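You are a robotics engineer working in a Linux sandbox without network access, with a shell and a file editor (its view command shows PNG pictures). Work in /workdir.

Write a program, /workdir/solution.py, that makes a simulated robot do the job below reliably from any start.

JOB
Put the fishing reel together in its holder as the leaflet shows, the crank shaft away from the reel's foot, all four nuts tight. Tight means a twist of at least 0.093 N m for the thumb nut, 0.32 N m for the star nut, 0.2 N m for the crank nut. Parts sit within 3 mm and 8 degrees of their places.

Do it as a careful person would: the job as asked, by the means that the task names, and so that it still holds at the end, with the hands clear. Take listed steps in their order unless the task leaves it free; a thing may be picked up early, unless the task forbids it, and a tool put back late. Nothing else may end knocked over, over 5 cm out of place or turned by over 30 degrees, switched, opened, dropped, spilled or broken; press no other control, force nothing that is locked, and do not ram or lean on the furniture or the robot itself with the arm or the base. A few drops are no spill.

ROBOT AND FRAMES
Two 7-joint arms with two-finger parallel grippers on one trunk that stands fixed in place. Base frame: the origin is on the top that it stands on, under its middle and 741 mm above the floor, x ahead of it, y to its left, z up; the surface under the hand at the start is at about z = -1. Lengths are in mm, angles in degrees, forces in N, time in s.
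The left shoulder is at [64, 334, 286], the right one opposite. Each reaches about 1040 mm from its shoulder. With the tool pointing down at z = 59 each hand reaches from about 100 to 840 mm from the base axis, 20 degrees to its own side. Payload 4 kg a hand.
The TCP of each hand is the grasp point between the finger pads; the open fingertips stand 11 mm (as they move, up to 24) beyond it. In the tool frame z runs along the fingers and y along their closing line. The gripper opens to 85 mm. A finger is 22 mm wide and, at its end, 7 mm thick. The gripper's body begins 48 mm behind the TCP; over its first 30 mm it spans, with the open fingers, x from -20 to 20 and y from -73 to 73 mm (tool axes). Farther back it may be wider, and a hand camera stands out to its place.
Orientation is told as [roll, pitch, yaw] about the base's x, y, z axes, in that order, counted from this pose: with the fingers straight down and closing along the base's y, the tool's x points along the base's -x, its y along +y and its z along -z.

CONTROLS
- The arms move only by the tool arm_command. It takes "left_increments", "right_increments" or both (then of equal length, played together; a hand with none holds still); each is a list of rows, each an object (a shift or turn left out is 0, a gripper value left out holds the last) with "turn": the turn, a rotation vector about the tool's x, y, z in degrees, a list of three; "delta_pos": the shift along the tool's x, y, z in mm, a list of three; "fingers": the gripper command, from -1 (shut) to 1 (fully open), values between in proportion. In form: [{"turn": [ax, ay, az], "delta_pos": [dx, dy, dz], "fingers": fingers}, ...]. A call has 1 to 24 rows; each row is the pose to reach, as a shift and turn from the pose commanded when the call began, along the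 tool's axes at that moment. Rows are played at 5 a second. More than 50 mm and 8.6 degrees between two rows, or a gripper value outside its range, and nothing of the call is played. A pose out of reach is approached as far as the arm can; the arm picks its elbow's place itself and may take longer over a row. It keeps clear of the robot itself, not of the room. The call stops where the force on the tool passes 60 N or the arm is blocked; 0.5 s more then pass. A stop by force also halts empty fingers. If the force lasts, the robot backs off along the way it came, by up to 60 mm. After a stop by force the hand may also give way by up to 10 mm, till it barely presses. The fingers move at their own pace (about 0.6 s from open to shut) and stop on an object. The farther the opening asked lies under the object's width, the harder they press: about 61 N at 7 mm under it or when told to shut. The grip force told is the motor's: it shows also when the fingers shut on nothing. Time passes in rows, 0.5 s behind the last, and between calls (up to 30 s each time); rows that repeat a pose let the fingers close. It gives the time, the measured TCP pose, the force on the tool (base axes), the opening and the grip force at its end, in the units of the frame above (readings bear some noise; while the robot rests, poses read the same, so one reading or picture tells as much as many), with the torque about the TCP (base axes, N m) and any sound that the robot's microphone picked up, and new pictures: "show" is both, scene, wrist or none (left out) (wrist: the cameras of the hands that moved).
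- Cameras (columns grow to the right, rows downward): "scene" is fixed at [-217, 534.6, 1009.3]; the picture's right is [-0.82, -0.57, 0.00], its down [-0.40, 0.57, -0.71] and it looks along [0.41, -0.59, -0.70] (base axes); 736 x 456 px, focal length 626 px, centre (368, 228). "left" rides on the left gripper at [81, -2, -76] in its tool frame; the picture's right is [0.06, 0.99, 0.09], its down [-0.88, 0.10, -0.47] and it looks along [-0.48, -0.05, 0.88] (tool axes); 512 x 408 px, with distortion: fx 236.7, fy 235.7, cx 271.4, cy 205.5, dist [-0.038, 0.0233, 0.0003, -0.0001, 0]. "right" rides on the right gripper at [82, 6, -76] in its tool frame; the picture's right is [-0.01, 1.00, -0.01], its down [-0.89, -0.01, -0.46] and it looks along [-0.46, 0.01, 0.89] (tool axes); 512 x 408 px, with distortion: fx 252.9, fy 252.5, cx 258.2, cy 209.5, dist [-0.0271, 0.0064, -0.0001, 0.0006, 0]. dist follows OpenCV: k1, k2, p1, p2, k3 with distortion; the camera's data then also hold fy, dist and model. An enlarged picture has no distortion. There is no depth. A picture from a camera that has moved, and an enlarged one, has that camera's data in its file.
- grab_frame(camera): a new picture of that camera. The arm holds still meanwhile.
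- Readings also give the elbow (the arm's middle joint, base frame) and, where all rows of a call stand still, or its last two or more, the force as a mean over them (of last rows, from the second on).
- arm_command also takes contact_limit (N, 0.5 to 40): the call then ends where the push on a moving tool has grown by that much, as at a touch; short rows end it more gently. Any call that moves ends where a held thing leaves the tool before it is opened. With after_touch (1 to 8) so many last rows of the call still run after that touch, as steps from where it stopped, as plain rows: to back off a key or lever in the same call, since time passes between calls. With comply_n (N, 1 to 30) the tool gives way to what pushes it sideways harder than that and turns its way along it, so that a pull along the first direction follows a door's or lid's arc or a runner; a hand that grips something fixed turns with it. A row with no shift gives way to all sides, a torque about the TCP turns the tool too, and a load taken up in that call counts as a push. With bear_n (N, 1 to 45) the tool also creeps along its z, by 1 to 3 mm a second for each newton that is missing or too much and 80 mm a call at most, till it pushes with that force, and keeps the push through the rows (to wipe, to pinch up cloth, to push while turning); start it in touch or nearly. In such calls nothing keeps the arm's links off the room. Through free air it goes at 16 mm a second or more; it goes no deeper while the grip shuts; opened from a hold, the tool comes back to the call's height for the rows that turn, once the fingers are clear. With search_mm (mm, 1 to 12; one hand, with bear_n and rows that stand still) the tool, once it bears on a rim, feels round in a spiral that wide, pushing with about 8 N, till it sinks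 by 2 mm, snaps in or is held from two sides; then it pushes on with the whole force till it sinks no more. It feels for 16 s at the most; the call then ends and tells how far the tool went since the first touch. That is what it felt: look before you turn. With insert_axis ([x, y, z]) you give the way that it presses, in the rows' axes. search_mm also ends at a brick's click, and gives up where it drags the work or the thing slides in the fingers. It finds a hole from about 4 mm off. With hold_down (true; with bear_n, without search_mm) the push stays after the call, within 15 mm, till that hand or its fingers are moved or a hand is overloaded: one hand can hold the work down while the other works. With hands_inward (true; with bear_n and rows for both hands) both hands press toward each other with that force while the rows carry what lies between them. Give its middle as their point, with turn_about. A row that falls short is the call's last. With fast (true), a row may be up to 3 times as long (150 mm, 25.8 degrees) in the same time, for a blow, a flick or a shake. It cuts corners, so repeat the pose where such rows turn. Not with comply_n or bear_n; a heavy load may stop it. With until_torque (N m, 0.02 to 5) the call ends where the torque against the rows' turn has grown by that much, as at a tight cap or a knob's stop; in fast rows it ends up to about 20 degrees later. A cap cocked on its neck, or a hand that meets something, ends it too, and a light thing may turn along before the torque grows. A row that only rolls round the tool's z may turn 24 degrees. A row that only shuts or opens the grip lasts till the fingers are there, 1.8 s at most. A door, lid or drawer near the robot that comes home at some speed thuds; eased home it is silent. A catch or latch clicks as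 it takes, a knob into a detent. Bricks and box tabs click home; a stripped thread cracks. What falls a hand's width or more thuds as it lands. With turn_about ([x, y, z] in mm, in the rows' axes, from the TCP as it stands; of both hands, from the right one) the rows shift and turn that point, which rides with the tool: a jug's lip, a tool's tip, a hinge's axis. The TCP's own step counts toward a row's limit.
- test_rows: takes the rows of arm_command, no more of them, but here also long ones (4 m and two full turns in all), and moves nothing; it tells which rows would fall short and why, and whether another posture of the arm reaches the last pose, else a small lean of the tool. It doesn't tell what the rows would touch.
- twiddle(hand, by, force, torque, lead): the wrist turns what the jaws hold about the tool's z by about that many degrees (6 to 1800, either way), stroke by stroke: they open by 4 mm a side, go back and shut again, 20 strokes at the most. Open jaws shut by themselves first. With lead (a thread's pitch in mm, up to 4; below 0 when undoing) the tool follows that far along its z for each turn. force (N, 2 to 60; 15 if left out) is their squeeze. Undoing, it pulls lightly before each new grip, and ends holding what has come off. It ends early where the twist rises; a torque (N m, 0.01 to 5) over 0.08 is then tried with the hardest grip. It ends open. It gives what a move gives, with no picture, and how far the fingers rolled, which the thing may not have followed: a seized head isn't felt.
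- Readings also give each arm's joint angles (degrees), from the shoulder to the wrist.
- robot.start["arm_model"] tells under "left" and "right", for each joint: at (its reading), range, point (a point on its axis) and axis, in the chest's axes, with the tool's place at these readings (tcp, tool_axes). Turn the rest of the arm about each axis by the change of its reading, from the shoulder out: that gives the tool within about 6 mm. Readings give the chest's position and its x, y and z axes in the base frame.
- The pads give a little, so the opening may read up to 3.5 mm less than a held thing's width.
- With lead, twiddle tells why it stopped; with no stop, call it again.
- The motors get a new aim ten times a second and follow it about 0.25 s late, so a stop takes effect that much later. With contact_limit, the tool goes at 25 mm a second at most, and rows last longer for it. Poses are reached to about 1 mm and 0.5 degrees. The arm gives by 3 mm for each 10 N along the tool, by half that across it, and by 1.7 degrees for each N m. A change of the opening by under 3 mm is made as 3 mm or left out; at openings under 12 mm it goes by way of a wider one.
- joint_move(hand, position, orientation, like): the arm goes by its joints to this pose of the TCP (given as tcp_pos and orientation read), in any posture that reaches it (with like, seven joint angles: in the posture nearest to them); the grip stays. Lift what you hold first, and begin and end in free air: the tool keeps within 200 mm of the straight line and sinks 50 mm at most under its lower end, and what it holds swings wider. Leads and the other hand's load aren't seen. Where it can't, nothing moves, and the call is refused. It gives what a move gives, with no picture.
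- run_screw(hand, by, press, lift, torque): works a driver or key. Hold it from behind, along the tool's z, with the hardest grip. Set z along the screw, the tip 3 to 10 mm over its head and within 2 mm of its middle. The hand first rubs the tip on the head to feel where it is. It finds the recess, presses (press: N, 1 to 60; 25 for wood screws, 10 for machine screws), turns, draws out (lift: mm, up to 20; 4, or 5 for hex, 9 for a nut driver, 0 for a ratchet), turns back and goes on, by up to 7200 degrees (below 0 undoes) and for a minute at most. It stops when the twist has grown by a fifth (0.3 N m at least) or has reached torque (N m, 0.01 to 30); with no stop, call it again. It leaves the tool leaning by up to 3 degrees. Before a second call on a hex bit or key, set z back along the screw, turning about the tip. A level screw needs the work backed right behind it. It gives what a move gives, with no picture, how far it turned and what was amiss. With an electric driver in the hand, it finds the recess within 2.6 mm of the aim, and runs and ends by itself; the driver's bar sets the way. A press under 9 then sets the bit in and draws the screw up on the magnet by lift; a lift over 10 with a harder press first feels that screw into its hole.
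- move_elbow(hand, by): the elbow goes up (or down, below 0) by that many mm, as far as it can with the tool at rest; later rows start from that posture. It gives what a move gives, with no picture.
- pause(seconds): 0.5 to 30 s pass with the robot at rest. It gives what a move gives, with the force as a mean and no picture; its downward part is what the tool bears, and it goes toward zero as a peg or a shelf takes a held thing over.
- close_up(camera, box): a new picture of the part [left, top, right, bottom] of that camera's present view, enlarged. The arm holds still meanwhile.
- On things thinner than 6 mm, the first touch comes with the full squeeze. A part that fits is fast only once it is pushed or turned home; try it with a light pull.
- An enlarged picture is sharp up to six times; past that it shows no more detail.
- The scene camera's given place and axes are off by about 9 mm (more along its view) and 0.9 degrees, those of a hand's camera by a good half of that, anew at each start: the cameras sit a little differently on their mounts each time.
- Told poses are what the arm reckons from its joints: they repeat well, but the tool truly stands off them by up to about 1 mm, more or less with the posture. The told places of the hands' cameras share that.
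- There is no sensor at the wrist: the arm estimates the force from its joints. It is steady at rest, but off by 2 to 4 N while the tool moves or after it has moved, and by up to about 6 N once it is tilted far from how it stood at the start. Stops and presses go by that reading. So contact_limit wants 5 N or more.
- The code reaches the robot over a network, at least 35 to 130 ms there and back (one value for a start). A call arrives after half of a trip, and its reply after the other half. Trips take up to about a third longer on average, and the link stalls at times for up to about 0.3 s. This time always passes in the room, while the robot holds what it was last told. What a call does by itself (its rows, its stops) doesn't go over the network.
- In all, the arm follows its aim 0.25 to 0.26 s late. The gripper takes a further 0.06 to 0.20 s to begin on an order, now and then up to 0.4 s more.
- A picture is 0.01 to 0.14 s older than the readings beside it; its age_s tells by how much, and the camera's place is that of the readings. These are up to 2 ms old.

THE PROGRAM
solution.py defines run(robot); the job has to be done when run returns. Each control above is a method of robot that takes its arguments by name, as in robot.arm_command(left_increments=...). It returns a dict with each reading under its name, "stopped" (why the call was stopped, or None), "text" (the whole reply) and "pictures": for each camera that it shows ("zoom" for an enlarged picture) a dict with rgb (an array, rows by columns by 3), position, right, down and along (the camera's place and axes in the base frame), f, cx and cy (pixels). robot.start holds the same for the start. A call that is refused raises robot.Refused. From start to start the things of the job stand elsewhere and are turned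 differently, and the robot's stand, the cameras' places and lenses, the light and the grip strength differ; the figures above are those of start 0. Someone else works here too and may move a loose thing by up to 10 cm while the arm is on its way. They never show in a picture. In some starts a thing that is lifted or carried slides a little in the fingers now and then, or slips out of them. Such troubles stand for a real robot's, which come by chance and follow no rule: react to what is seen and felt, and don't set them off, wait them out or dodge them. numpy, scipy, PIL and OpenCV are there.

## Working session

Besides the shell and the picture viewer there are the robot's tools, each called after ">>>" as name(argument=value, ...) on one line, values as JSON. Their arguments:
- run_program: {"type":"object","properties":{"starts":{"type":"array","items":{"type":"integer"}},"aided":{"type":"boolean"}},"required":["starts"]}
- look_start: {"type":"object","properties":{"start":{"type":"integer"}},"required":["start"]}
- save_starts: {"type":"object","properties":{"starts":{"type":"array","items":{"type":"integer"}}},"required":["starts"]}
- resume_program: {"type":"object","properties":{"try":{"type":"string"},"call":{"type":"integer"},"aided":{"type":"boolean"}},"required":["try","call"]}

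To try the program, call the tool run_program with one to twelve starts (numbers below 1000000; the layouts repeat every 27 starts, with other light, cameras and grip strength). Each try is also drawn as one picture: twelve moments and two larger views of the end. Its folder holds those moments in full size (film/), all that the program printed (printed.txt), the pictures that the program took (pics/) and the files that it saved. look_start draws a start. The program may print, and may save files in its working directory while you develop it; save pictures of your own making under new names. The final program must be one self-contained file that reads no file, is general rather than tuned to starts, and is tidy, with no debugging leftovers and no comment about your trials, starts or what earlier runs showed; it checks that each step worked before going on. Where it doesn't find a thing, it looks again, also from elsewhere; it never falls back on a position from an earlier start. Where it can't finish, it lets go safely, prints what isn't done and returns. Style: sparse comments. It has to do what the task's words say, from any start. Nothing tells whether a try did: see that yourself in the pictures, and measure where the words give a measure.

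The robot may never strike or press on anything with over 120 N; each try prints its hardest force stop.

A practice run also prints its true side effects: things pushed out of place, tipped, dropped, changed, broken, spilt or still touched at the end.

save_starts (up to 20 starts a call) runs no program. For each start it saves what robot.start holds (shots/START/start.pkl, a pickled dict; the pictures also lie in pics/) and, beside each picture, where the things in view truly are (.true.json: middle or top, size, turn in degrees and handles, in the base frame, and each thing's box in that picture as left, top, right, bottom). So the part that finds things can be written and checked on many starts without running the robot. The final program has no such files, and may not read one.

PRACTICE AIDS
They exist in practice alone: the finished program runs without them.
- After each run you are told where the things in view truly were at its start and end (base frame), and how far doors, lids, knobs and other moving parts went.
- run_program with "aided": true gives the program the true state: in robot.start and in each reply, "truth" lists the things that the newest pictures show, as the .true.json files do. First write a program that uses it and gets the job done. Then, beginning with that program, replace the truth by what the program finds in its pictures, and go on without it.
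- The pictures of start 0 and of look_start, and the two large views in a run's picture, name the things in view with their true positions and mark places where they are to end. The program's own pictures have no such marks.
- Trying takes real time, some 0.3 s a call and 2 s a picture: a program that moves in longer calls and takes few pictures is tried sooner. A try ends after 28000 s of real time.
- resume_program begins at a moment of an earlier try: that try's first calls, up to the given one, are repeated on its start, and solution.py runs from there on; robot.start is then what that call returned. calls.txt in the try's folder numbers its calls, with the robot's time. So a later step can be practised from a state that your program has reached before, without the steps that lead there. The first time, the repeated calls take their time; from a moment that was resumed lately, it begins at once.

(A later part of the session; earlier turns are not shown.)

```bash
cd /workdir && cat src/f_bench.py; cat src/g_finding.py | head -200
```

```text
from e_arm import *  #DEV


# ---------------------------------------------------------------- moving about the bench

LOOKOUT, PARKED = 370, 410
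MAST = Shape().solid(56, -15, 50).solid(44, 50, 92).box(-118, 70, -28, 28, 88, 112).solid(20, 100, 1200, (-8, 0))
COLUMN = Shape().solid(50.5, -300, 60).box(-52, 52, -52, 52, -300, -282)
SHOULDER = Shape().solid(60, -45, 100)
WALL = Shape().box(-1200, 1200, 110, 1500, 0, 1200)
OVER_REEL = Shape().solid(56, -140, 0)


class Bench:
    """What is known to stand on the bench, and safe ways for the arms among it."""

    def __init__(self, robot):
        self.robot = robot
        self.arms = [Arm(robot, "left"), Arm(robot, "right")]
        self.table = -4
        self.trunk = [Body(MAST, np.eye(4))] + [Body(COLUMN, pose(arm.shoulder)) for arm in self.arms]
        self.holder = self.leaflet = self.frame = None
        self.reel, self.loose, self.cartons = [], [], []
        self.cruise = LOOKOUT - 25

    def other(self, arm):
        return self.arms[arm is self.arms[0]]

    @property
    def reel_top(self):
        return max(part.T[2, 3] + part.kind.height for part in self.reel)

    def bodies(self, without=()):
        known = self.trunk + self.loose + [self.holder]
        known += [Thing(part.kind, self.frame @ part.T) for part in self.reel if part not in without]
        known += [self.leaflet, Body(WALL, self.leaflet.T)] if self.leaflet else []
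        return [body for body in known if body and body not in without]

    def obstacles(self, without=()):
        return self.bodies(without) + self.cartons

    def look(self, arm, point, radius, without=()):
        view = arm.look(point, radius)
        view.screens += self.bodies(without) + self.other(arm).links()
        return view

    def route(self, arm, goal, width):
        """A low way to the goal that keeps well clear of everything, and the share of clearance that it lacks."""
        a, b = arm.coordinates(arm.aim), arm.coordinates(goal)
        bodies = self.obstacles() + self.other(arm).links()
        bodies += [Body(OVER_REEL, self.frame @ up(self.reel_top))] if self.reel else []
        ends = [arm.balls([arm.aim], arm.width, arm.load), arm.balls([goal], width, arm.load)]
        wanted = np.minimum(gaps(np.vstack(ends), bodies) - 2, 20)
        hang = max(c[2] - (balls[:, 2] - balls[:, 3]).min() for c, balls in zip((a, b), ends))
        lowest = max(a[2], b[2], self.table + self.cruise + hang)

        def way(stops):
            stops[:, 2] = stops[:, 2].clip(lowest, max(lowest, 420))
            poses = arm.path([a, *stops, b], 30 if arm.load else 42) or [goal]
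            balls = np.vstack([arm.balls(poses[:2], arm.width, arm.load), arm.balls(poses[1:] or poses, width, arm.load)])
            lack = (wanted - gaps(balls, bodies, 25)) / np.maximum(wanted, 3)
            strain = max(map(arm.strain, poses)) - max(1.03, arm.strain(arm.aim))
            return norm(lack.clip(0)) + (0.5 + strain) * (strain > 0), poses, stops

        best = (np.inf,)
        for (radius, lean), rise in product(((0, 1), (300, 1), (250, 0), (190, 0)), (0, 35, 70, 120, 190, 290)):
            if best[0] > 0.15:
                stops = np.array([a, a, b, b])
                stops[:, 2] = lowest + rise
                stops[1:3, 1] = radius or stops[1:3, 1]
                stops[1:3, 3:6] *= lean
                best = min(best, way(stops), key=first)
        for shake in np.random.default_rng(0).normal(size=(120, 4, 7)) * [3, 20, 20, 3, 3, 0, 12]:
            if best[0] > 0.15:
                best = min(best, way(best[2] + shake), key=first)
        return best[:2]

    def follow(self, arm, poses, width):
        """Goes along a way. Its ends and stretches near the robot itself are played as rows,
        the rest as moves of the joints, which keep the elbow up."""
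        if len(poses) > 6:
            robot = self.trunk + self.other(arm).links()
            if not arm.play(poses[:2]):
                return False
            arm.straighten()
            poses = poses[2:]
            while len(poses) > 2 and not arm.stopped:
                hop = arm.hop(poses[:-2])
                poses = poses[len(hop):]
                free = gaps(arm.balls([arm.aim] + hop, OPEN, arm.load), robot).min() > 20
                if not (free and arm.reach(hop[-1], arm.posture(hop[-1])) or arm.play(hop)):
                    return False
            if arm.stopped:
                return False
        return arm.play(poses, width)

    def travel(self, arm, goal, width=None):
        for _ in range(3):
            if width is not None and width < arm.width - 5:
                arm.grip(width)
            lack, poses = self.route(arm, goal, arm.width if width is None else width)
            if lack > .15: log('  tight route', arm.name, lack, arm.coordinates(arm.aim), arm.coordinates(goal))  #LOG
            if lack > 0.75:
                raise Trouble("no free way for the %s arm" % arm.name)
            if self.follow(arm, poses, width) and arm.line(goal, width=width, rest=True):
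                return
            if arm.stopped:
                break
        raise Trouble("the %s arm was held up on its way" % arm.name)

    def park(self, arm, goal):
        """Keeps this arm folded up, away from the reel and from the other arm on its way to the goal."""
        def nearness(T):
            distances = np.minimum(norm([(T - goal)[:2, 3], (T - self.frame)[:2, 3]], axis=1), (300, 450))
            return -distances @ (1, 0.5) - 4 * gaps(balls, arm.links(T), 90).min()

        def cost(T):
            return nearness(T) + abs(arm.coordinates(T)[:2] - (now[0], 0)) @ (0.25, 0.4) + 60 * (T[0, 3] < 0)

        other, now = self.other(arm), arm.coordinates(arm.aim)
        balls = other.balls([other.aim, goal @ up(80), *(goal @ rz(turn) for turn in range(0, 360, 90))], OPEN)
        bodies = self.obstacles() + other.links()
        spots = [arm.placed([arm.side * azimuth, radius, PARKED, 0, 0, 0, 0])
                 for azimuth, radius in product(range(-150, 151, 15), (235, 365))]
        for T in sorted(spots, key=cost):
            if abs(now[2] - PARKED) < 5 and nearness(arm.aim) < nearness(T) + 50:
                return
            if gaps(arm.balls([T], OPEN), bodies).min() > 30 and self.route(arm, T, OPEN)[0] < 0.6:
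                return self.travel(arm, T, OPEN)

    def send(self, arm, goal, width=None):
        """Makes room for the arm and takes it to the goal."""
        self.park(self.other(arm), goal)
        self.travel(arm, goal, width)
from f_bench import *  #DEV


# ---------------------------------------------------------------- finding things

CELL = 50
FAINT, LIKELY, SURE = 0.16, 0.25, 0.42


def matches(views, shapes, poses, reach, step):
    """The scores and poses, best first, at which the shapes agree with the views within reach of any of the poses."""
    shifts = lattice(reach, step)
    scores = np.array([np.mean([agreement(view, shape, T, shifts, step) for view in views for shape in shapes], axis=0)
                       for T in poses])
    while scores.max() > -1:
        i, j = np.unravel_index(scores.argmax(), scores.shape)
        yield float(scores[i, j]), pose(shifts[j]) @ poses[i]
        scores[:, norm(shifts - shifts[j], axis=1) < 2.5 * step] = -1


def best_match(views, shapes, poses, reach, step):
    return next(matches(views, shapes, poses, reach, step))


def refine(views, shapes, T, spread, reaches, about=(0, 0, 0)):
    def moved(x):
        return nudge(T @ pose(about), x) @ inv(pose(about))

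    pairs = list(product(views, shapes))
    return moved(fit(pairs, lambda x: len(pairs) * [moved(x)], spread, reaches)[0])


def spun(kind, T, period, step):
    """T turned about the vertical through the part's middle, in turns that move its rim by step."""
    period = 360 if 10 < slant(T) < 170 else period
    count = max(1, round(np.radians(period) * kind.extent / step))
    middle = pose(apply(T, kind.middle))
    return [middle @ rz(period * k / count) @ inv(middle) @ T for k in range(count)]


def tinted(view, kind, T, shifts):
    uv = view.project(apply(T, kind.spots) + shifts[:, None])
    return sample(view.colours[kind.colour].view(np.uint8), uv).mean(1) > 0.45


def settle(view, kind, T, rise, lean):
    """The part as the view shows it, given roughly where it is."""
    step = max(kind.step / 3.5, 2 * view.scale(T[:3, 3]), kind.extent / 40)
    if kind.sketch is not kind.shape:
        count = round(np.radians(kind.period) * kind.radius / step)
        _, T = best_match([view], [kind.shape], [T @ rz(kind.period * k / count) for k in range(count)], 3, step)
    T = refine([view], [kind.shape], T, (3, 3, rise, lean, lean, 5), (1.5 * kind.step, 1.5 * step, 0.7), kind.middle)
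    coloured = tinted(view, kind, T, np.zeros((1, 3)))[0]
    return Thing(kind, T, likeness(view, kind.shape, T) * (1 if coloured else 0.7))


def locate(view, kind, T, reach, rise=1, lean=0.3):
    """The part as the view shows it, sought within reach of T, about rise above or below and tipped by about lean."""
    toward = unit(view.eye - T[:3, 3])
    poses = [pose(d * toward) @ P for P in spun(kind, T, kind.sketch_period, 2 * kind.step)
             for d in ((-8, 0, 8, 16) if rise > 4 else (0,))]
    if lean > 2:
        _, level = best_match([view], [kind.sketch], poses, reach, kind.step)
        poses = [nudge(level @ pose(kind.middle), np.r_[0, 0, 0, angle * heading(way)]) @ pose(-kind.middle)
                 for angle in (12, 25, 38) for way in range(0, 360, 30)]
        poses = [pose((apply(level - P, kind.shape.skin))[:, 2].max() * toward) @ P for P in poses]
    peaks = list(islice(matches([view], [kind.sketch], poses, reach, kind.step), 3))
    thing = max((settle(view, kind, P, rise, lean) for score, P in peaks if score > peaks[0][0] - 0.1), key=scoring)
    if kind.mirror:
        turned = settle(view, kind, thing.T @ kind.reversal, rise, lean)
        if thing.score > LIKELY: log('    twin', kind.name, slant(thing.T), thing.score, turned.score, truly(kind, thing.T))  #LOG
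        if turned.score + 0.1 * kind.rests_at(slant(turned.T)) > thing.score + 0.1 * kind.rests_at(slant(thing.T)) + 0.03:
            thing = turned
    thing.T = kind.aligned(thing.T, T)
    return thing


def suspects(view, kind, rest, cell, ground):
    """The best score and pose for such a part within a cell of the bench."""
    shifts = lattice(CELL / 2, kind.step)
    shifts[:, 2] = ground(cell + shifts) - cell[2]
    T = pose(cell) @ kind.resting(rx(rest))
    shifts, best = shifts[view.shows(apply(T, kind.middle) + 2 * Z + shifts)], (0, None)
    for P in spun(kind, T, kind.sketch_period, 2.5 * kind.step) if len(shifts) else ():
        likely = shifts[tinted(view, kind, P, shifts)]
        if len(likely):
            scores = agreement(view, kind.sketch, P, likely, kind.step, 60, screened=False)
            if scores.max() > best[0]:
                best = scores.max(), pose(likely[scores.argmax()]) @ P
    return best


def busy(view, cell):
    uv = view.project(cell + 10 * Z + lattice(0.7 * CELL, 1.5))
    return np.percentile(norm(sample(view.directions(2), uv / 2), axis=1), 99) > 0.55


def overlap(a, b):
    if {a.kind, b.kind} == {BLOCK, SPOOL}:
        return False
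    inner = [np.vstack([t.middle, t.middle + 0.7 * (apply(t.T, t.shape.skin) - t.middle)]) for t in (a, b)]
    return min(t.shape.distance(t.local(points)).min() for t, points in zip((b, a), inner)) < -1


def large_first(kinds):
    return sorted(set(kinds), key=lambda kind: (kind is not SPOOL, -kind.radius))


class Finder(Bench):
    def __init__(self, robot, wanted):
        super().__init__(robot)
        self.wanted, self.overviews, self.stands = wanted, [], []

    def cells(self):
        points = lattice(600, CELL) + (self.frame[:3, 3] * FLAT if self.reel else [300, 0, 0]) + self.table * Z
        if not self.leaflet:
            return points[(points[:, 0] > 0) & (points[:, 0] < 500)]
        return points[abs(self.leaflet.local(points)[:, 1] + 380) < 320]

    def overview(self, arm):
        view, cells = arm.enlarge(), self.cells()
        view.screens += self.trunk + self.other(arm).links()
        cells = cells[view.shows(cells)]
        if len(cells) > 12:
            view.grey = arm.grey = np.median(sample(view.smooth, view.project(cells)), axis=0)
        self.overviews = self.overviews[:30] + [view]
        return view

    def sight_frame(self, arm):
        """Blue things in the arm's view, rated by how well they pass for the frame on its square holder."""
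        wide, shapes = self.overview(arm), [DISH, HOLDER.shape]
        _, _, stats, middles = cv2.connectedComponentsWithStats(wide.colours["blue"].astype(np.uint8))
        for i in 1 + np.argsort(-stats[1:, 4])[:3]:
            spot = wide.on_level(middles[i], self.table + BOARD + 12) - 12 * Z
            if stats[i, 4] > 150 and norm(spot) < 900:
                view = arm.look(spot + 20 * Z, 130)
                _, T = best_match([view], shapes, [pose(spot) @ rz(a) for a in range(0, 90, 5)], 32, 4)
                T = refine([view], shapes, T, (8, 8, 10, 0.7, 0.7, 4), (7, 4, 2))
                score, T = best_match([view], shapes, [T], 0, 2.5)
                log('  frame?', arm.name, spot, score, _)  #LOG
                yield score, T

    def find_frame(self):
        sightings = []
        for arm in self.arms:
            arm.line(up(390 - arm.aim[2, 3]) @ arm.aim, 30, OPEN, rest=True)
            sightings += self.sight_frame(arm)
        for arm in self.arms:
            T = arm.placed([np.clip(arm.coordinates(arm.aim)[0], -20, 20), 270, 400, 0, 0, 0, 0])
            arm.reach(T, arm.posture(T))
        for (azimuth, yaw), arm in product(((-25, 125), (-25, -125), (30, -125), (30, 125)), self.arms):
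            if len(self.overviews) > 3 and max((score for score, _ in sightings), default=0) > 0.45:
                break
            self.travel(arm, arm.placed([arm.side * azimuth, 260, 390, 0, 0, 0, arm.side * yaw]))
            sightings += self.sight_frame(arm)
        score, T = max(sightings, key=first, default=(0, None))
        if score < 0.32:
            raise Trouble("the reel frame was not found")
        self.frame = pose(T[:3, 3] * FLAT + (self.table + BOARD) * Z) @ rz(bearing(T[:, 0]))
        self.reel, self.holder = [Thing(FRAME, np.eye(4))], Thing(HOLDER, self.frame)

    def find_leaflet(self):
        views = self.overviews + [View(self.robot.grab_frame(camera="scene")["pictures"]["scene"])]
        around = [self.frame @ rz(a) @ pose((0, 330, -BOARD)) for a in range(0, 360, 3)]
        _, T = best_match(views, [LEAFLET.shape], around, 128, 8)
        log('  leaflet', _, six(T))  #LOG
        self.leaflet = Thing(LEAFLET, T)
        self.measure_leaflet()

    def measure_leaflet(self):
        T = up(self.table - self.leaflet.T[2, 3]) @ self.leaflet.T
        self.leaflet.T = refine(self.overviews, [LEAFLET.shape], T, (10, 10, 0.1, 0.01, 0.01, 3), (12, 8, 5))

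    def calibrate(self, arm):
        """Measures the frame and how the camera sits on the hand, from pictures all round and a touch."""
        centre, views = self.frame[:3, 3], []
        middle = arm.coordinates(tool(centre + 140 * Z, 0))
        turn = 1 if arm.coordinates(arm.aim)[6] > 0 else -1
        for out, rise, yaw in ((0, 80, 130), (0, 0, 130), (0, 0, 45), (0, 0, -45), (0, 0, -130), (55, 0, -80), (-55, 0, -80)):
            c = np.r_[middle[0], min(middle[1], 640) + out, middle[2] + rise, 0, 0, 0, turn * yaw]
            c[2] += max(0, 230 - c[1])
            self.send(arm, arm.placed(c), OPEN)
            views.append(arm.look(centre + 30 * Z, 95))
            self.overview(arm)
            self.cruise = 0

        def placing(x):
            error = inv(pose(x[6:9], x[9:]))
            return [view.T @ error @ inv(view.told) @ nudge(self.frame, x) for view in views]

        def pixels(poses):
            return np.ravel([view.project(apply(T, 15 * Z)) for view, T in zip(views, poses)])

        spread = np.array([10, 10, 0.5, 0.1, 0.1, 3, 6, 6, 8, 0.6, 0.6, 0.6])
        seen = pixels(best_match([view], [DISH], [self.frame], 45, 3)[1] for view in views)
        x = least_squares(lambda x: np.r_[(pixels(placing(x)) - seen) / 3, x / spread], 0 * spread,
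                          loss="soft_l1", x_scale=spread).x
        x, _ = fit([(view, DISH) for view in views], placing, spread, (8, 5, 3, 2), x)
        scores = [sum(agreement(view, FRAME.shape, T @ rz(yaw), np.zeros((1, 3)), 3, 400)[0]
                      for view, T in zip(views[::2], placing(x)[::2])) for yaw in range(0, 360, 3)]
```

```bash
cd /workdir && cat src/g_finding.py | tail -n +201; cat src/h_grasps.py
```

```text
        self.frame = self.frame @ rz(3 * np.argmax(scores))
        x, quality = fit([(view, FRAME.shape) for view in views], placing, spread, (4, 2, 1, 1), x)
        log('  calibrated', arm.name, x, quality)  #LOG
        if quality < 0.45:
            raise Trouble("the reel frame could not be measured")
        arm.correction, self.frame = pose(x[6:9], x[9:]), nudge(self.frame, x)
        self.touch_rod(arm)
        self.cruise = LOOKOUT - 25
        for view in views + self.overviews:
            view.T = view.told @ view.arm.correction
        level = pose(self.frame[:3, 3]) @ rz(bearing(self.frame[:, 0]))
        _, T = best_match(views[::2], [HOLDER.shape], [level @ rz(a) for a in range(-44, 45, 2)], 3, 3)
        self.holder.T = refine(views, [HOLDER.shape], T, (3, 3, 0.01, 0.01, 0.01, 2), (4, 2))
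        self.table = self.frame[2, 3] - BOARD

    def touch_rod(self, arm):
        """Pictures leave open how high the cameras sit; a fingertip laid on a rod's end settles that."""
        yaw = bearing(-arm.aim[:, 0])
        rods = [tool(apply(self.frame, (*at, FRAME.height)), yaw) @ pose((0, 3, -tip(0))) for at in (ROD_A, ROD_B)]
        T = min(rods, key=arm.strain)
        if arm.strain(up(30) @ T) > 0.97 or arm.strain(T) > 0.97:
            return
        self.travel(arm, up(30) @ T, 0)
        if arm.feel(up(-14) @ T, 2) and arm.rise(4) and arm.feel(up(-8) @ arm.aim, 0.7):
            error = arm.T[2, 3] - T[2, 3]
            log('  touch', arm.name, error, arm.width, arm.force)  #LOG
            self.frame = up(error) @ self.frame
            for each in self.arms:
                each.correction = inv(each.mount) @ up(-error) @ each.mount @ each.correction
        arm.rise(30)

    def lookouts(self, cells):
        """Poses high over the bench, each with the cells that its camera would show well."""
        obstacles, bodies = self.obstacles(), [body for body in self.bodies(self.loose + self.reel) if body is not self.holder]
        for arm, azimuth, radius, yaw in product(self.arms, range(-140, 141, 20), (220, 360, 500), range(-100, 101, 50)):
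            T = arm.placed([azimuth, radius, self.table + LOOKOUT, 0, 0, 0, yaw])
            if arm.side * azimuth >= -80 and gaps(arm.balls([T], OPEN), obstacles).min() > 40:
                eye, uv = arm.camera(T)[:3, 3], arm.pixels(T, cells)
                shown = ((uv > 22) & (uv < np.array(arm.lens["rgb"].shape[1::-1]) - 22)).all(1)
                shown &= unit(eye - cells)[:, 2] > 0.72
                shown[shown] = in_sight(eye, cells[shown] + 10 * Z, bodies + [Body(finger_shape(OPEN), T)])
                yield arm, T, shown

    def ground(self, points, without=()):
        """The height at which a part would rest at each point."""
        heights = [np.full(len(points), self.table)]
        for body in self.bodies(without):
            flat = isinstance(body, Thing) and body.kind in (HOLDER, BLOCK, FRAME, PLATE, COVER) and slant(body.T) < 5
            if flat and norm(points - body.centre, axis=1).min() < 170:
                heights.append(body.T[2, 3] + body.shape.top(body.local(points)))
        return np.max(heights, axis=0)

    def note(self, thing):
        """Keeps a sighting, unless the same spot or all parts of its kind are better accounted for."""
        def worth(t):
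            return t.score + min(t.kind.extent, 50) / 400

        rivals = [t for t in self.loose if overlap(t, thing)]
        if thing.score > LIKELY and all(worth(t) < worth(thing) for t in rivals):
            self.loose = [t for t in self.loose if t not in rivals] + [thing]
            spare = self.known(thing.kind)[self.wanted.count(thing.kind):]
            self.loose = [t for t in self.loose if t not in spare]

    def known(self, kind):
        return sorted((t for t in self.loose if t.kind is kind), key=scoring, reverse=True)

    def missing(self, kind):
        return self.wanted.count(kind) - sum(t.score > SURE for t in self.known(kind))

    def examine(self, arm, kind, T, reach, without=()):
        """A close look for the part within reach of T, also higher, lower or more tipped than expected."""
        view = self.look(arm, apply(T, kind.middle), kind.extent + reach + 2, without)
        thing = locate(view, kind, T, reach)
        for good, better, rise, lean in ((0.55, 0.08, 6, 0.3), (SURE, 0.13, 3, 8)):
            if thing.score < good:
                other = locate(view, kind, T, reach, rise, lean)
                if other.score > thing.score + better and apply(other.T, kind.shape.skin)[:, 2].min() > self.table - 4:
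                    thing = other
        return thing, view

    def scan(self, arm, cells, sought):
        """Searches these cells from where the arm stands, for each (kind, rest) that is still missing."""
        wide, uv = self.overview(arm), arm.pixels(arm.T, cells + 10 * Z)
        middles = np.array([*product((0.195, 0.5, 0.805), repeat=2)]) * arm.lens["rgb"].shape[1::-1]
        nearest = norm(uv[:, None] - middles, axis=2).argmin(1)
        tiles = {i: arm.enlarge(*middles[i], 80) for i in set(nearest)}
        cells = [(cell, tiles[i]) for cell, i in zip(cells, nearest) if busy(tiles[i], cell)]
        for kind, rest in sought:
            if self.missing(kind) <= 0:
                continue
            for view in [wide, *tiles.values()]:
                view.screens[1:] = self.bodies([t for t in self.loose if t.score < SURE]) + self.other(arm).links()
            found = [suspects(wide if kind.radius > 25 else tile, kind, rest, cell, self.ground) for cell, tile in cells]
            tried = []
            for _, T in sorted((f for f in found if f[0] > 0.2), key=lambda f: -f[0]):
                doubtful = [t for t in self.loose if t.score < SURE]
                taken = any(overlap(t, Thing(kind, T)) for t in self.loose + tried if t not in doubtful)
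                if not taken and self.missing(kind) > 0 and len(tried) < 2 + 2 * self.wanted.count(kind):
                    tried.append(Thing(kind, T))
                    thing, view = self.examine(arm, kind, T, 7, doubtful)
                    if thing.score > LIKELY: log('    suspect', kind.name, rest, _, thing.score, thing.middle)  #LOG
                    self.note(thing)
        wide.screens[1:] = self.trunk + self.other(arm).links()

    def search(self, sought, stands, near=None, least=0):
        """Looks over the bench, or round one place, from fresh lookouts till nothing sought is missing."""
        cells = self.cells()
        centre, reach = (self.frame[:3, 3], 420) if near is None else (near, 110)
        weights = np.exp(-(norm((cells - centre) * FLAT, axis=1) / reach) ** 2)
        cells, weights = cells[weights > 0.07], weights[weights > 0.07]
        lookouts = list(self.lookouts(cells))
        for count in range(stands):
            if count >= least and all(self.missing(kind) <= 0 for kind, _ in sought):
                break

            def gain(lookout):
                arm, T, shown = lookout
                used = sum(norm(arm.camera(T)[:3, 3] - eye) < 90 for eye in self.stands[-8:])
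                return weights[shown].sum() * 0.6 ** used * np.exp(-norm(change(arm.aim, T)) / 3000)

            arm, T, shown = max(lookouts, key=gain)
            self.stands.append(arm.camera(T)[:3, 3])
            log('  stand', arm.name, arm.coordinates(T), shown.sum(), [k.name for k, r in sought if not r and self.missing(k) > 0])  #LOG
            try:
                self.send(arm, T, OPEN)
            except Trouble:
                continue
            self.scan(arm, cells[shown], sought)
            weights[shown] *= 0.12

    def find_cartons(self):
        """The cartons beside the leaflet: footprints that look brown from all sides, taken as tall."""
        grid = np.mgrid[-850:850:8, -300:200:8, 4:5]
        points = apply(self.leaflet.T, grid.reshape(3, -1).T)
        votes = np.zeros(len(points))
        for view in self.overviews:
            mask = cv2.morphologyEx(view.colours["brown"].view(np.uint8), cv2.MORPH_CLOSE, np.ones((7, 7)))
            mask = ndimage.binary_fill_holes(mask).view(np.uint8)
            seen, seen_above = (view.shows(p) & in_sight(view.eye, p, [self.leaflet]) for p in (points, points + 65 * Z))
            brown, brown_above = (sample(mask, view.project(p)) > 0 for p in (points, points + 65 * Z))
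            votes += seen * ((brown & (brown_above | ~seen_above)) - 0.55)
        filled = (votes > 0) & (self.ground(points) < self.table + 5)
        labels, count = ndimage.label(ndimage.binary_opening(filled.reshape(grid.shape[1:3]), np.ones((3, 3))))
        feet = [points[labels.ravel() == i + 1] for i in range(count)]
        self.cartons = [Body(Shape().prism(foot[ConvexHull(foot[:, :2]).vertices, :2], -20, 305), up(self.table))
                        for foot in feet if len(foot) > 70 and self.leaflet.local(foot)[:, 1].max() > -50]

    def survey(self):
        self.find_frame()
        self.find_leaflet()
        for arm in self.arms:
            self.calibrate(arm)
        self.measure_leaflet()
        self.search([(kind, 0) for kind in large_first(self.wanted)] + [(SPOOL, 22), (PILLAR, 90), (BLOCK, 0)], 6, least=3)
        self.find_cartons()
        self.cruise = 80
        log('surveyed', six(self.frame), *[(t.kind.name, round(t.score, 2), t.middle.round().tolist()) for t in self.loose])  #LOG

    def find(self, kind, near=None):
        """The known parts of this kind, after a search where need be: first round the place where one was lost."""
        sought = [(kind, rest) for rest in (0, *kind.rests)]
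        if near is not None:
            self.search(sought, 3, near)
        if all(thing.score < 0.35 for thing in self.known(kind)):
            self.search(sought, 6)
        return self.known(kind)

    def review(self, place):
        """Looks again for the parts round a place, any of which may have been moved."""
        things = [thing for thing in self.loose if norm(thing.middle - place) < 140]
        for thing in things:
            thing.score = LIKELY
        kinds = large_first(thing.kind for thing in things)
        self.search([(kind, 0) for kind in kinds] + [(kind, rest) for kind in kinds for rest in kind.rests], 3, place)
from g_finding import *  #DEV


# ---------------------------------------------------------------- choosing a grasp

LEANS = (0, 12, -12, 22, -22, 33, -33, 45, -45, 56, -56)
BLOCKED = 100


@lru_cache(maxsize=2048)
def pad_place(kind, hold, spin, tilt, upward, later, aside):
    """Where the fingertips' end goes, so that the pads hold as much of the part as they can (or, with aside,
    hold it near one of their edges) and stay off the bench, now and when the part is tipped by later.
    The axes are the part's, turned by spin."""
    ends = lattice(24, 0.8, b=Z) + hold.middle[2, 3] * Z
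    across, sideways, along = ry(tilt)[:3, :3].T
    axis = np.linspace(hold.z0, hold.z1, 24)[:, None] * Z - ends[:, None]
    worth = np.sqrt(np.minimum(12.5 - abs(axis @ across), 15 - abs(axis @ along - 15)).clip(0)).sum(1)
    ends, worth = ends[worth > 6], worth[worth > 6]
    own = pose((*hold.axle, 0)) @ rz(spin)
    skin = apply(inv(own), kind.shape.skin)
    for vertical, wanted, weight in ((np.array(upward), 1.6, 1e3), (ry(later)[2, :3], 1.6, 0.17)):
        lowest = ends @ vertical - 11 * abs(across @ vertical) - (hold.width / 2 + 12) * abs(vertical[1])
        worth *= (1 - weight * ((skin @ vertical).min() + wanted - lowest).clip(0)).clip(0)
    for x, side, z in product((-11, 0, 11), (-1, 1), (0, 12)):
        rim = ends + x * across + side * (hold.width / 2 + 3) * sideways + z * along
        worth *= kind.shape.distance(apply(own, rim)) > 1.8
    bias = np.exp(aside * ends @ np.cross(sideways, upward) / 10)
    return ends[np.argmax(worth * bias)] if worth.max() > 1 else None


class Grasp:
    """A way to hold a part: spun about its axis and tilted about the fingers' closing line. It serves
    to fit the part, turned like seat, or without a seat to put it down tipped by later; toll is the cost of that."""

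    def __init__(self, arm, thing, hold, spin, toll, seat=None, tilt=0, later=0, aside=0):
        self.arm, self.thing, self.hold, self.spin, self.toll, self.seat = arm, thing, hold, spin, toll, seat
        self.tilt, self.later, self.aside = tilt, later, aside
        self.opening, self.cost = hold.width + 14, np.inf
        upward = (thing.T @ rz(spin))[2, :3]
        plain = not tilt and not aside and hold is thing.kind.holds[0] and upward[2] > 0.999
        end = hold.z0 * Z if plain else pad_place(thing.kind, hold, round(spin) % (thing.kind.period or 1), round(tilt),
                                                  tuple(upward.round(2)), round(later), round(aside, 1))
        self.possible = end is not None
        if self.possible:
            self.tool = pose((*hold.axle, 0)) @ rz(spin) @ tool(end, 0, tilt) @ up(-tip(hold.width))

    def poses(self, T):
        """The tool at the part, just clear of it and well back from it."""
        at = T @ self.tool
        nearest = apply(inv(self.tool), self.thing.shape.skin)[:, 2].min()
        over = at @ up(max(nearest - tip(self.opening) - 7, -40))
        return [at, over, over @ up(-60)]

    def laid(self):
        """The part as it is put down, with its middle over the origin."""
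        return self.thing.kind.resting(ry(self.later) @ rz(-self.spin))


class Planner(Finder):
    def __init__(self, robot, wanted):
        super().__init__(robot, wanted)
        self.failed, self.margin = [], MARGIN

    def awkwardness(self, arm, poses, width, bodies):
        """A cost for working at these poses, from the joints' ends and the nearness of other things."""
        strain = max(map(arm.strain, poses))
        if strain > 0.97:
            return np.inf
        balls = arm.balls(poses, width, margin=self.margin)
        if (balls[:, 2] - 1.2 * balls[:, 3]).min() < self.table - 1.5:
            return np.inf
        clear = gaps(balls, bodies + [Body(SHOULDER, pose(self.other(arm).shoulder))], 30)
        changes = [change(T, poses[0]) for a, T in self.failed if a is arm]
        repeats = sum(1.5 + 2.5 * (norm(x) < 25) for x in changes if norm(x[:3]) < 25)
        cost = 8 * np.exp(-clear[clear < 30] / 5).sum() + 3 * max(2 - clear.min(), 0) + 2 * strain ** 4 + repeats
        return cost + BLOCKED * (clear.min() < 0.3)

    def rate(self, grasp):
        if not grasp.possible:
            return np.inf
        arm, thing, narrow = grasp.arm, grasp.thing, grasp.hold.width + 7
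        poses, bodies = grasp.poses(thing.T), self.obstacles([thing])
        cost = self.awkwardness(arm, poses, grasp.opening, bodies)
        if 2 < cost < 3 * BLOCKED:
            cost, grasp.opening = min((cost, grasp.opening), (1 + self.awkwardness(arm, poses, narrow, bodies), narrow))
        if cost > 2 * BLOCKED or gaps(arm.balls(poses[:2], narrow), [thing])[0] < 0:
            return np.inf
        hidden = not in_sight(arm.camera(poses[1])[:3, 3], thing.middle[None], bodies)[0]
        parked = arm.T[2, 3] > LOOKOUT + 20
        cost += (180 - slant(poses[0])) / 20 + abs(arm.coordinates(poses[0])[6]) / 300
        return cost + grasp.toll + 2 * abs(grasp.aside) + 2 * hidden + 0.4 * parked

    def ranked(self, grasps, limit=BLOCKED):
        for grasp in grasps:
            grasp.cost = self.rate(grasp)
        return sorted((grasp for grasp in grasps if grasp.cost < limit), key=attrgetter("cost"))

    def eased(self, g):
        """The least awkward of many slight changes to a grasp."""
        spinning = 6 * (len(g.hold.spins) > 6)
        for spin, tilt, aside in np.random.default_rng(0).normal(size=(90, 3)) * [spinning, 2.5, 0.7]:
            varied = Grasp(g.arm, g.thing, g.hold, g.spin + spin, g.toll, None, g.tilt + tilt, g.later,
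                           np.clip(g.aside + aside, -4, 4))
            g = (self.ranked([varied], g.cost) or [g])[0]
        return g

    def working_pose(self, step, yaw, height):
        hold = step.kind.holds[0]
        return self.frame @ tool(np.add((*step.at, height + hold.z0 + tip(hold.width)), (*hold.axle, 0)), yaw)

    def mounting_cost(self, arm, step, yaw):
        """The cost of fitting the part with the camera facing along yaw, in the frame's axes."""
        poses = [self.working_pose(step, yaw, height) for height in (step.seat, self.reel_top + 15)]
        cost = self.awkwardness(arm, poses, step.opening, self.obstacles(self.reel if step.twist else ()))
        top = apply(self.frame, [(*step.at, step.seat + step.kind.height)])
        eye = arm.camera(poses[0])[:3, 3]
        hidden = not in_sight(eye, top + 12 * unit(eye - top), self.bodies())[0]
        turn = arm.coordinates(poses[0])[6]
        return cost + 1.5 * hidden + (abs(turn - STROKE) / 30 if step.twist else abs(turn) / 300)

    def direct(self, thing, step):
        """Grasps that also serve for fitting the part, each with the seat that suits it."""
        hold, period = thing.kind.holds[0], (not step.twist and thing.kind.period) or 15
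        costs = {(arm, k): self.mounting_cost(arm, step, 15 * k) for arm in self.arms for k in range(24)}
        grasps, yaws = [], step.yaw + np.arange(0, 359, period)
        for arm, spin in product(self.arms, hold.spins):
            cost, yaw = min((costs[arm, round((yaw + spin) / 15) % 24], yaw) for yaw in yaws)
            grasps.append(Grasp(arm, thing, hold, spin, cost - min(20, *costs.values()), rz(yaw)))
        return self.ranked(grasps) if slant(thing.T) < 40 else []

    def righting(self, thing, asides=(0,)):
        """Grasps by which the part can be put down again, the cheaper the nearer to upright that leaves it."""
        kind, grasps, tipped = thing.kind, [], slant(thing.T)
        for hold in kind.holds:
            level = bearing(thing.T[2]) + np.array([0, 180])
            spins = level if 4 < tipped < 176 and len(hold.spins) > 6 else hold.spins
            for spin, lean in product(spins, LEANS):
                upward = (thing.T @ rz(spin))[2, :3]
                now = bearing([upward[2], -upward[0]])
                stages = [(sign * angle, 4 * rank) for rank, angle in enumerate(kind.stages) for sign in {1, -1 if rank else 1}
                          if angle < tipped - 15 or not rank]
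                for later, cost in stages + [(now, 12)] * int(tipped > 40):
                    tilt = wrap(lean - now)
                    if abs(upward[1]) < 0.4 and abs(wrap(later + tilt)) < 60:
                        cost += abs(wrap(later + tilt)) / 20 + 2 * (hold is not kind.holds[0])
                        grasps += [Grasp(arm, thing, hold, spin, cost, None, tilt, later, aside)
                                   for arm, aside in product(self.arms, asides)]
        return grasps

    def open_spots(self, radius, without=()):
        """Bare places on the bench near the reel, with a cost for each, the handiest first."""
        centre = self.frame[:3, 3] * FLAT + self.table * Z
        spots = centre + lattice(300, 20)
        room = np.min([body.shape.distance(body.local(spots + 8 * Z)) for body in self.obstacles(without)], axis=0) - radius
        able = [arm for arm in self.arms if arm.strain(arm.placed([*arm.coordinates(tool(centre, 0))[:2], 110, 0, 0, 0, 0])) < 0.85]
        reach = np.min([abs(norm((spots - arm.shoulder)[:, :2], axis=1) - 460) for arm in able or self.arms], axis=0)
        cost = norm(spots - centre, axis=1) / 100 + (reach / 170) ** 4 + 6 * np.exp(-room / 25)
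        patches = spots[:, None] + lattice(radius + 15, (radius + 15) / 4)
        bare = np.zeros(len(spots), bool)
        for view in self.overviews:
            uv = view.project(patches)
            bare |= (view.inside(uv) & sample(view.colours["grey"].view(np.uint8), uv)).mean(1) > 0.97
        cost += 5 * ~bare
        usable = (room > 25) & (norm(spots, axis=1) > 170) & (abs(self.leaflet.local(spots)[:, 1] + 350) < 180)
        return sorted(zip(cost[usable], spots[usable]), key=first)[:240:4]

    def resting_place(self, grasp, held, spots):
        """The cost and pose of the best place to put down a part that the hand holds like this."""
        kind, best, bodies = grasp.thing.kind, (BLOCKED, None), self.obstacles([grasp.thing])
        again = abs(grasp.later) > 80
        for (cost, spot), yaw in product(spots[::3] if again else spots, range(0, 360, 30)):
            if cost + 1 + 6 * again < best[0]:
                place = pose(spot) @ rz(yaw) @ grasp.laid()
                poses = [up(height) @ place @ inv(held) for height in (5, 45, 100)]
                cost += self.awkwardness(grasp.arm, poses, grasp.hold.width + 20, bodies)
                if again and cost + 5 < best[0]:
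                    following = self.ranked([g for g in self.righting(Thing(kind, place)) if g.toll < 12])
                    cost += following[0].cost if following else 20
                elif again:
                    continue
                best = min(best, (cost, place), key=first)
        return best

    def relay(self, thing):
        """The best grasp for moving the part to a handier place or pose."""
        kind, best, tried = thing.kind, None, set()
        ends = [thing.T] + [thing.T @ kind.reversal] * int(kind.reversible and slant(thing.T) > 60)
        spots = self.open_spots(kind.extent if slant(thing.T) > 40 else kind.radius, [thing])
        self.loose.remove(thing)
        grasps = [grasp for T in ends for grasp in self.righting(Thing(kind, T), (0, 1, -1))]
        for grasp in self.ranked(grasps, 2 * BLOCKED):
            sort = grasp.arm, grasp.hold, round(grasp.tilt / 6), round(grasp.later / 6)
            if sort not in tried and len(tried) < 12 and (not best or grasp.cost + 2 < best.cost):
                tried.add(sort)
                grasp = self.eased(grasp) if grasp.cost > grasp.toll + 7 else grasp
                if grasp.cost < BLOCKED:
                    grasp.cost += self.resting_place(grasp, inv(grasp.tool), spots)[0]
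                best = grasp if grasp.cost < (best.cost if best else BLOCKED) else best
        self.loose.append(thing)
        if best:
            thing.T, best.thing = best.thing.T, thing
        return [best] if best else []

    def clearing(self, thing):
        """A grasp for moving the neighbour that most keeps the hand from the part."""
        others = [t for t in self.loose if t is not thing and t.kind.holds]
        self.loose = [t for t in self.loose if t not in others]
        wished = self.relay(thing)
        self.loose += others
        for grasp in wished:
            clear = gaps(grasp.arm.balls(grasp.poses(thing.T), grasp.opening), others)
            for gap, other in sorted(zip(clear, others), key=first):
                grasps = self.relay(other) if gap < 3 else []
                if grasps:
                    return grasps
        return []

    def plan(self, step):
        """A grasp for fitting the part or, failing that, for first moving it or a neighbour that is in the way."""
        def price(grasp):
            stacked = slant(grasp.thing.T) < 5 and grasp.thing.T[2, 3] > self.table + 8
            return grasp.cost - 3 * stacked + 3 * (grasp.seat is None)

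        things = self.known(step.kind)
        things = [t for t in things if t.score > SURE] or things[:1]
        for self.margin in (MARGIN, MARGIN / 4):
            grasps = [grasp for thing in things for grasp in self.direct(thing, step)]
            if min(map(price, grasps), default=np.inf) > 9:
                grasps += [grasp for thing in things for grasp in self.relay(thing)]
            grasps = grasps or self.clearing(things[0])
            if grasps:
                return min(grasps, key=price)
        raise Trouble("the %s cannot be gripped where it is" % step.kind.name)
```

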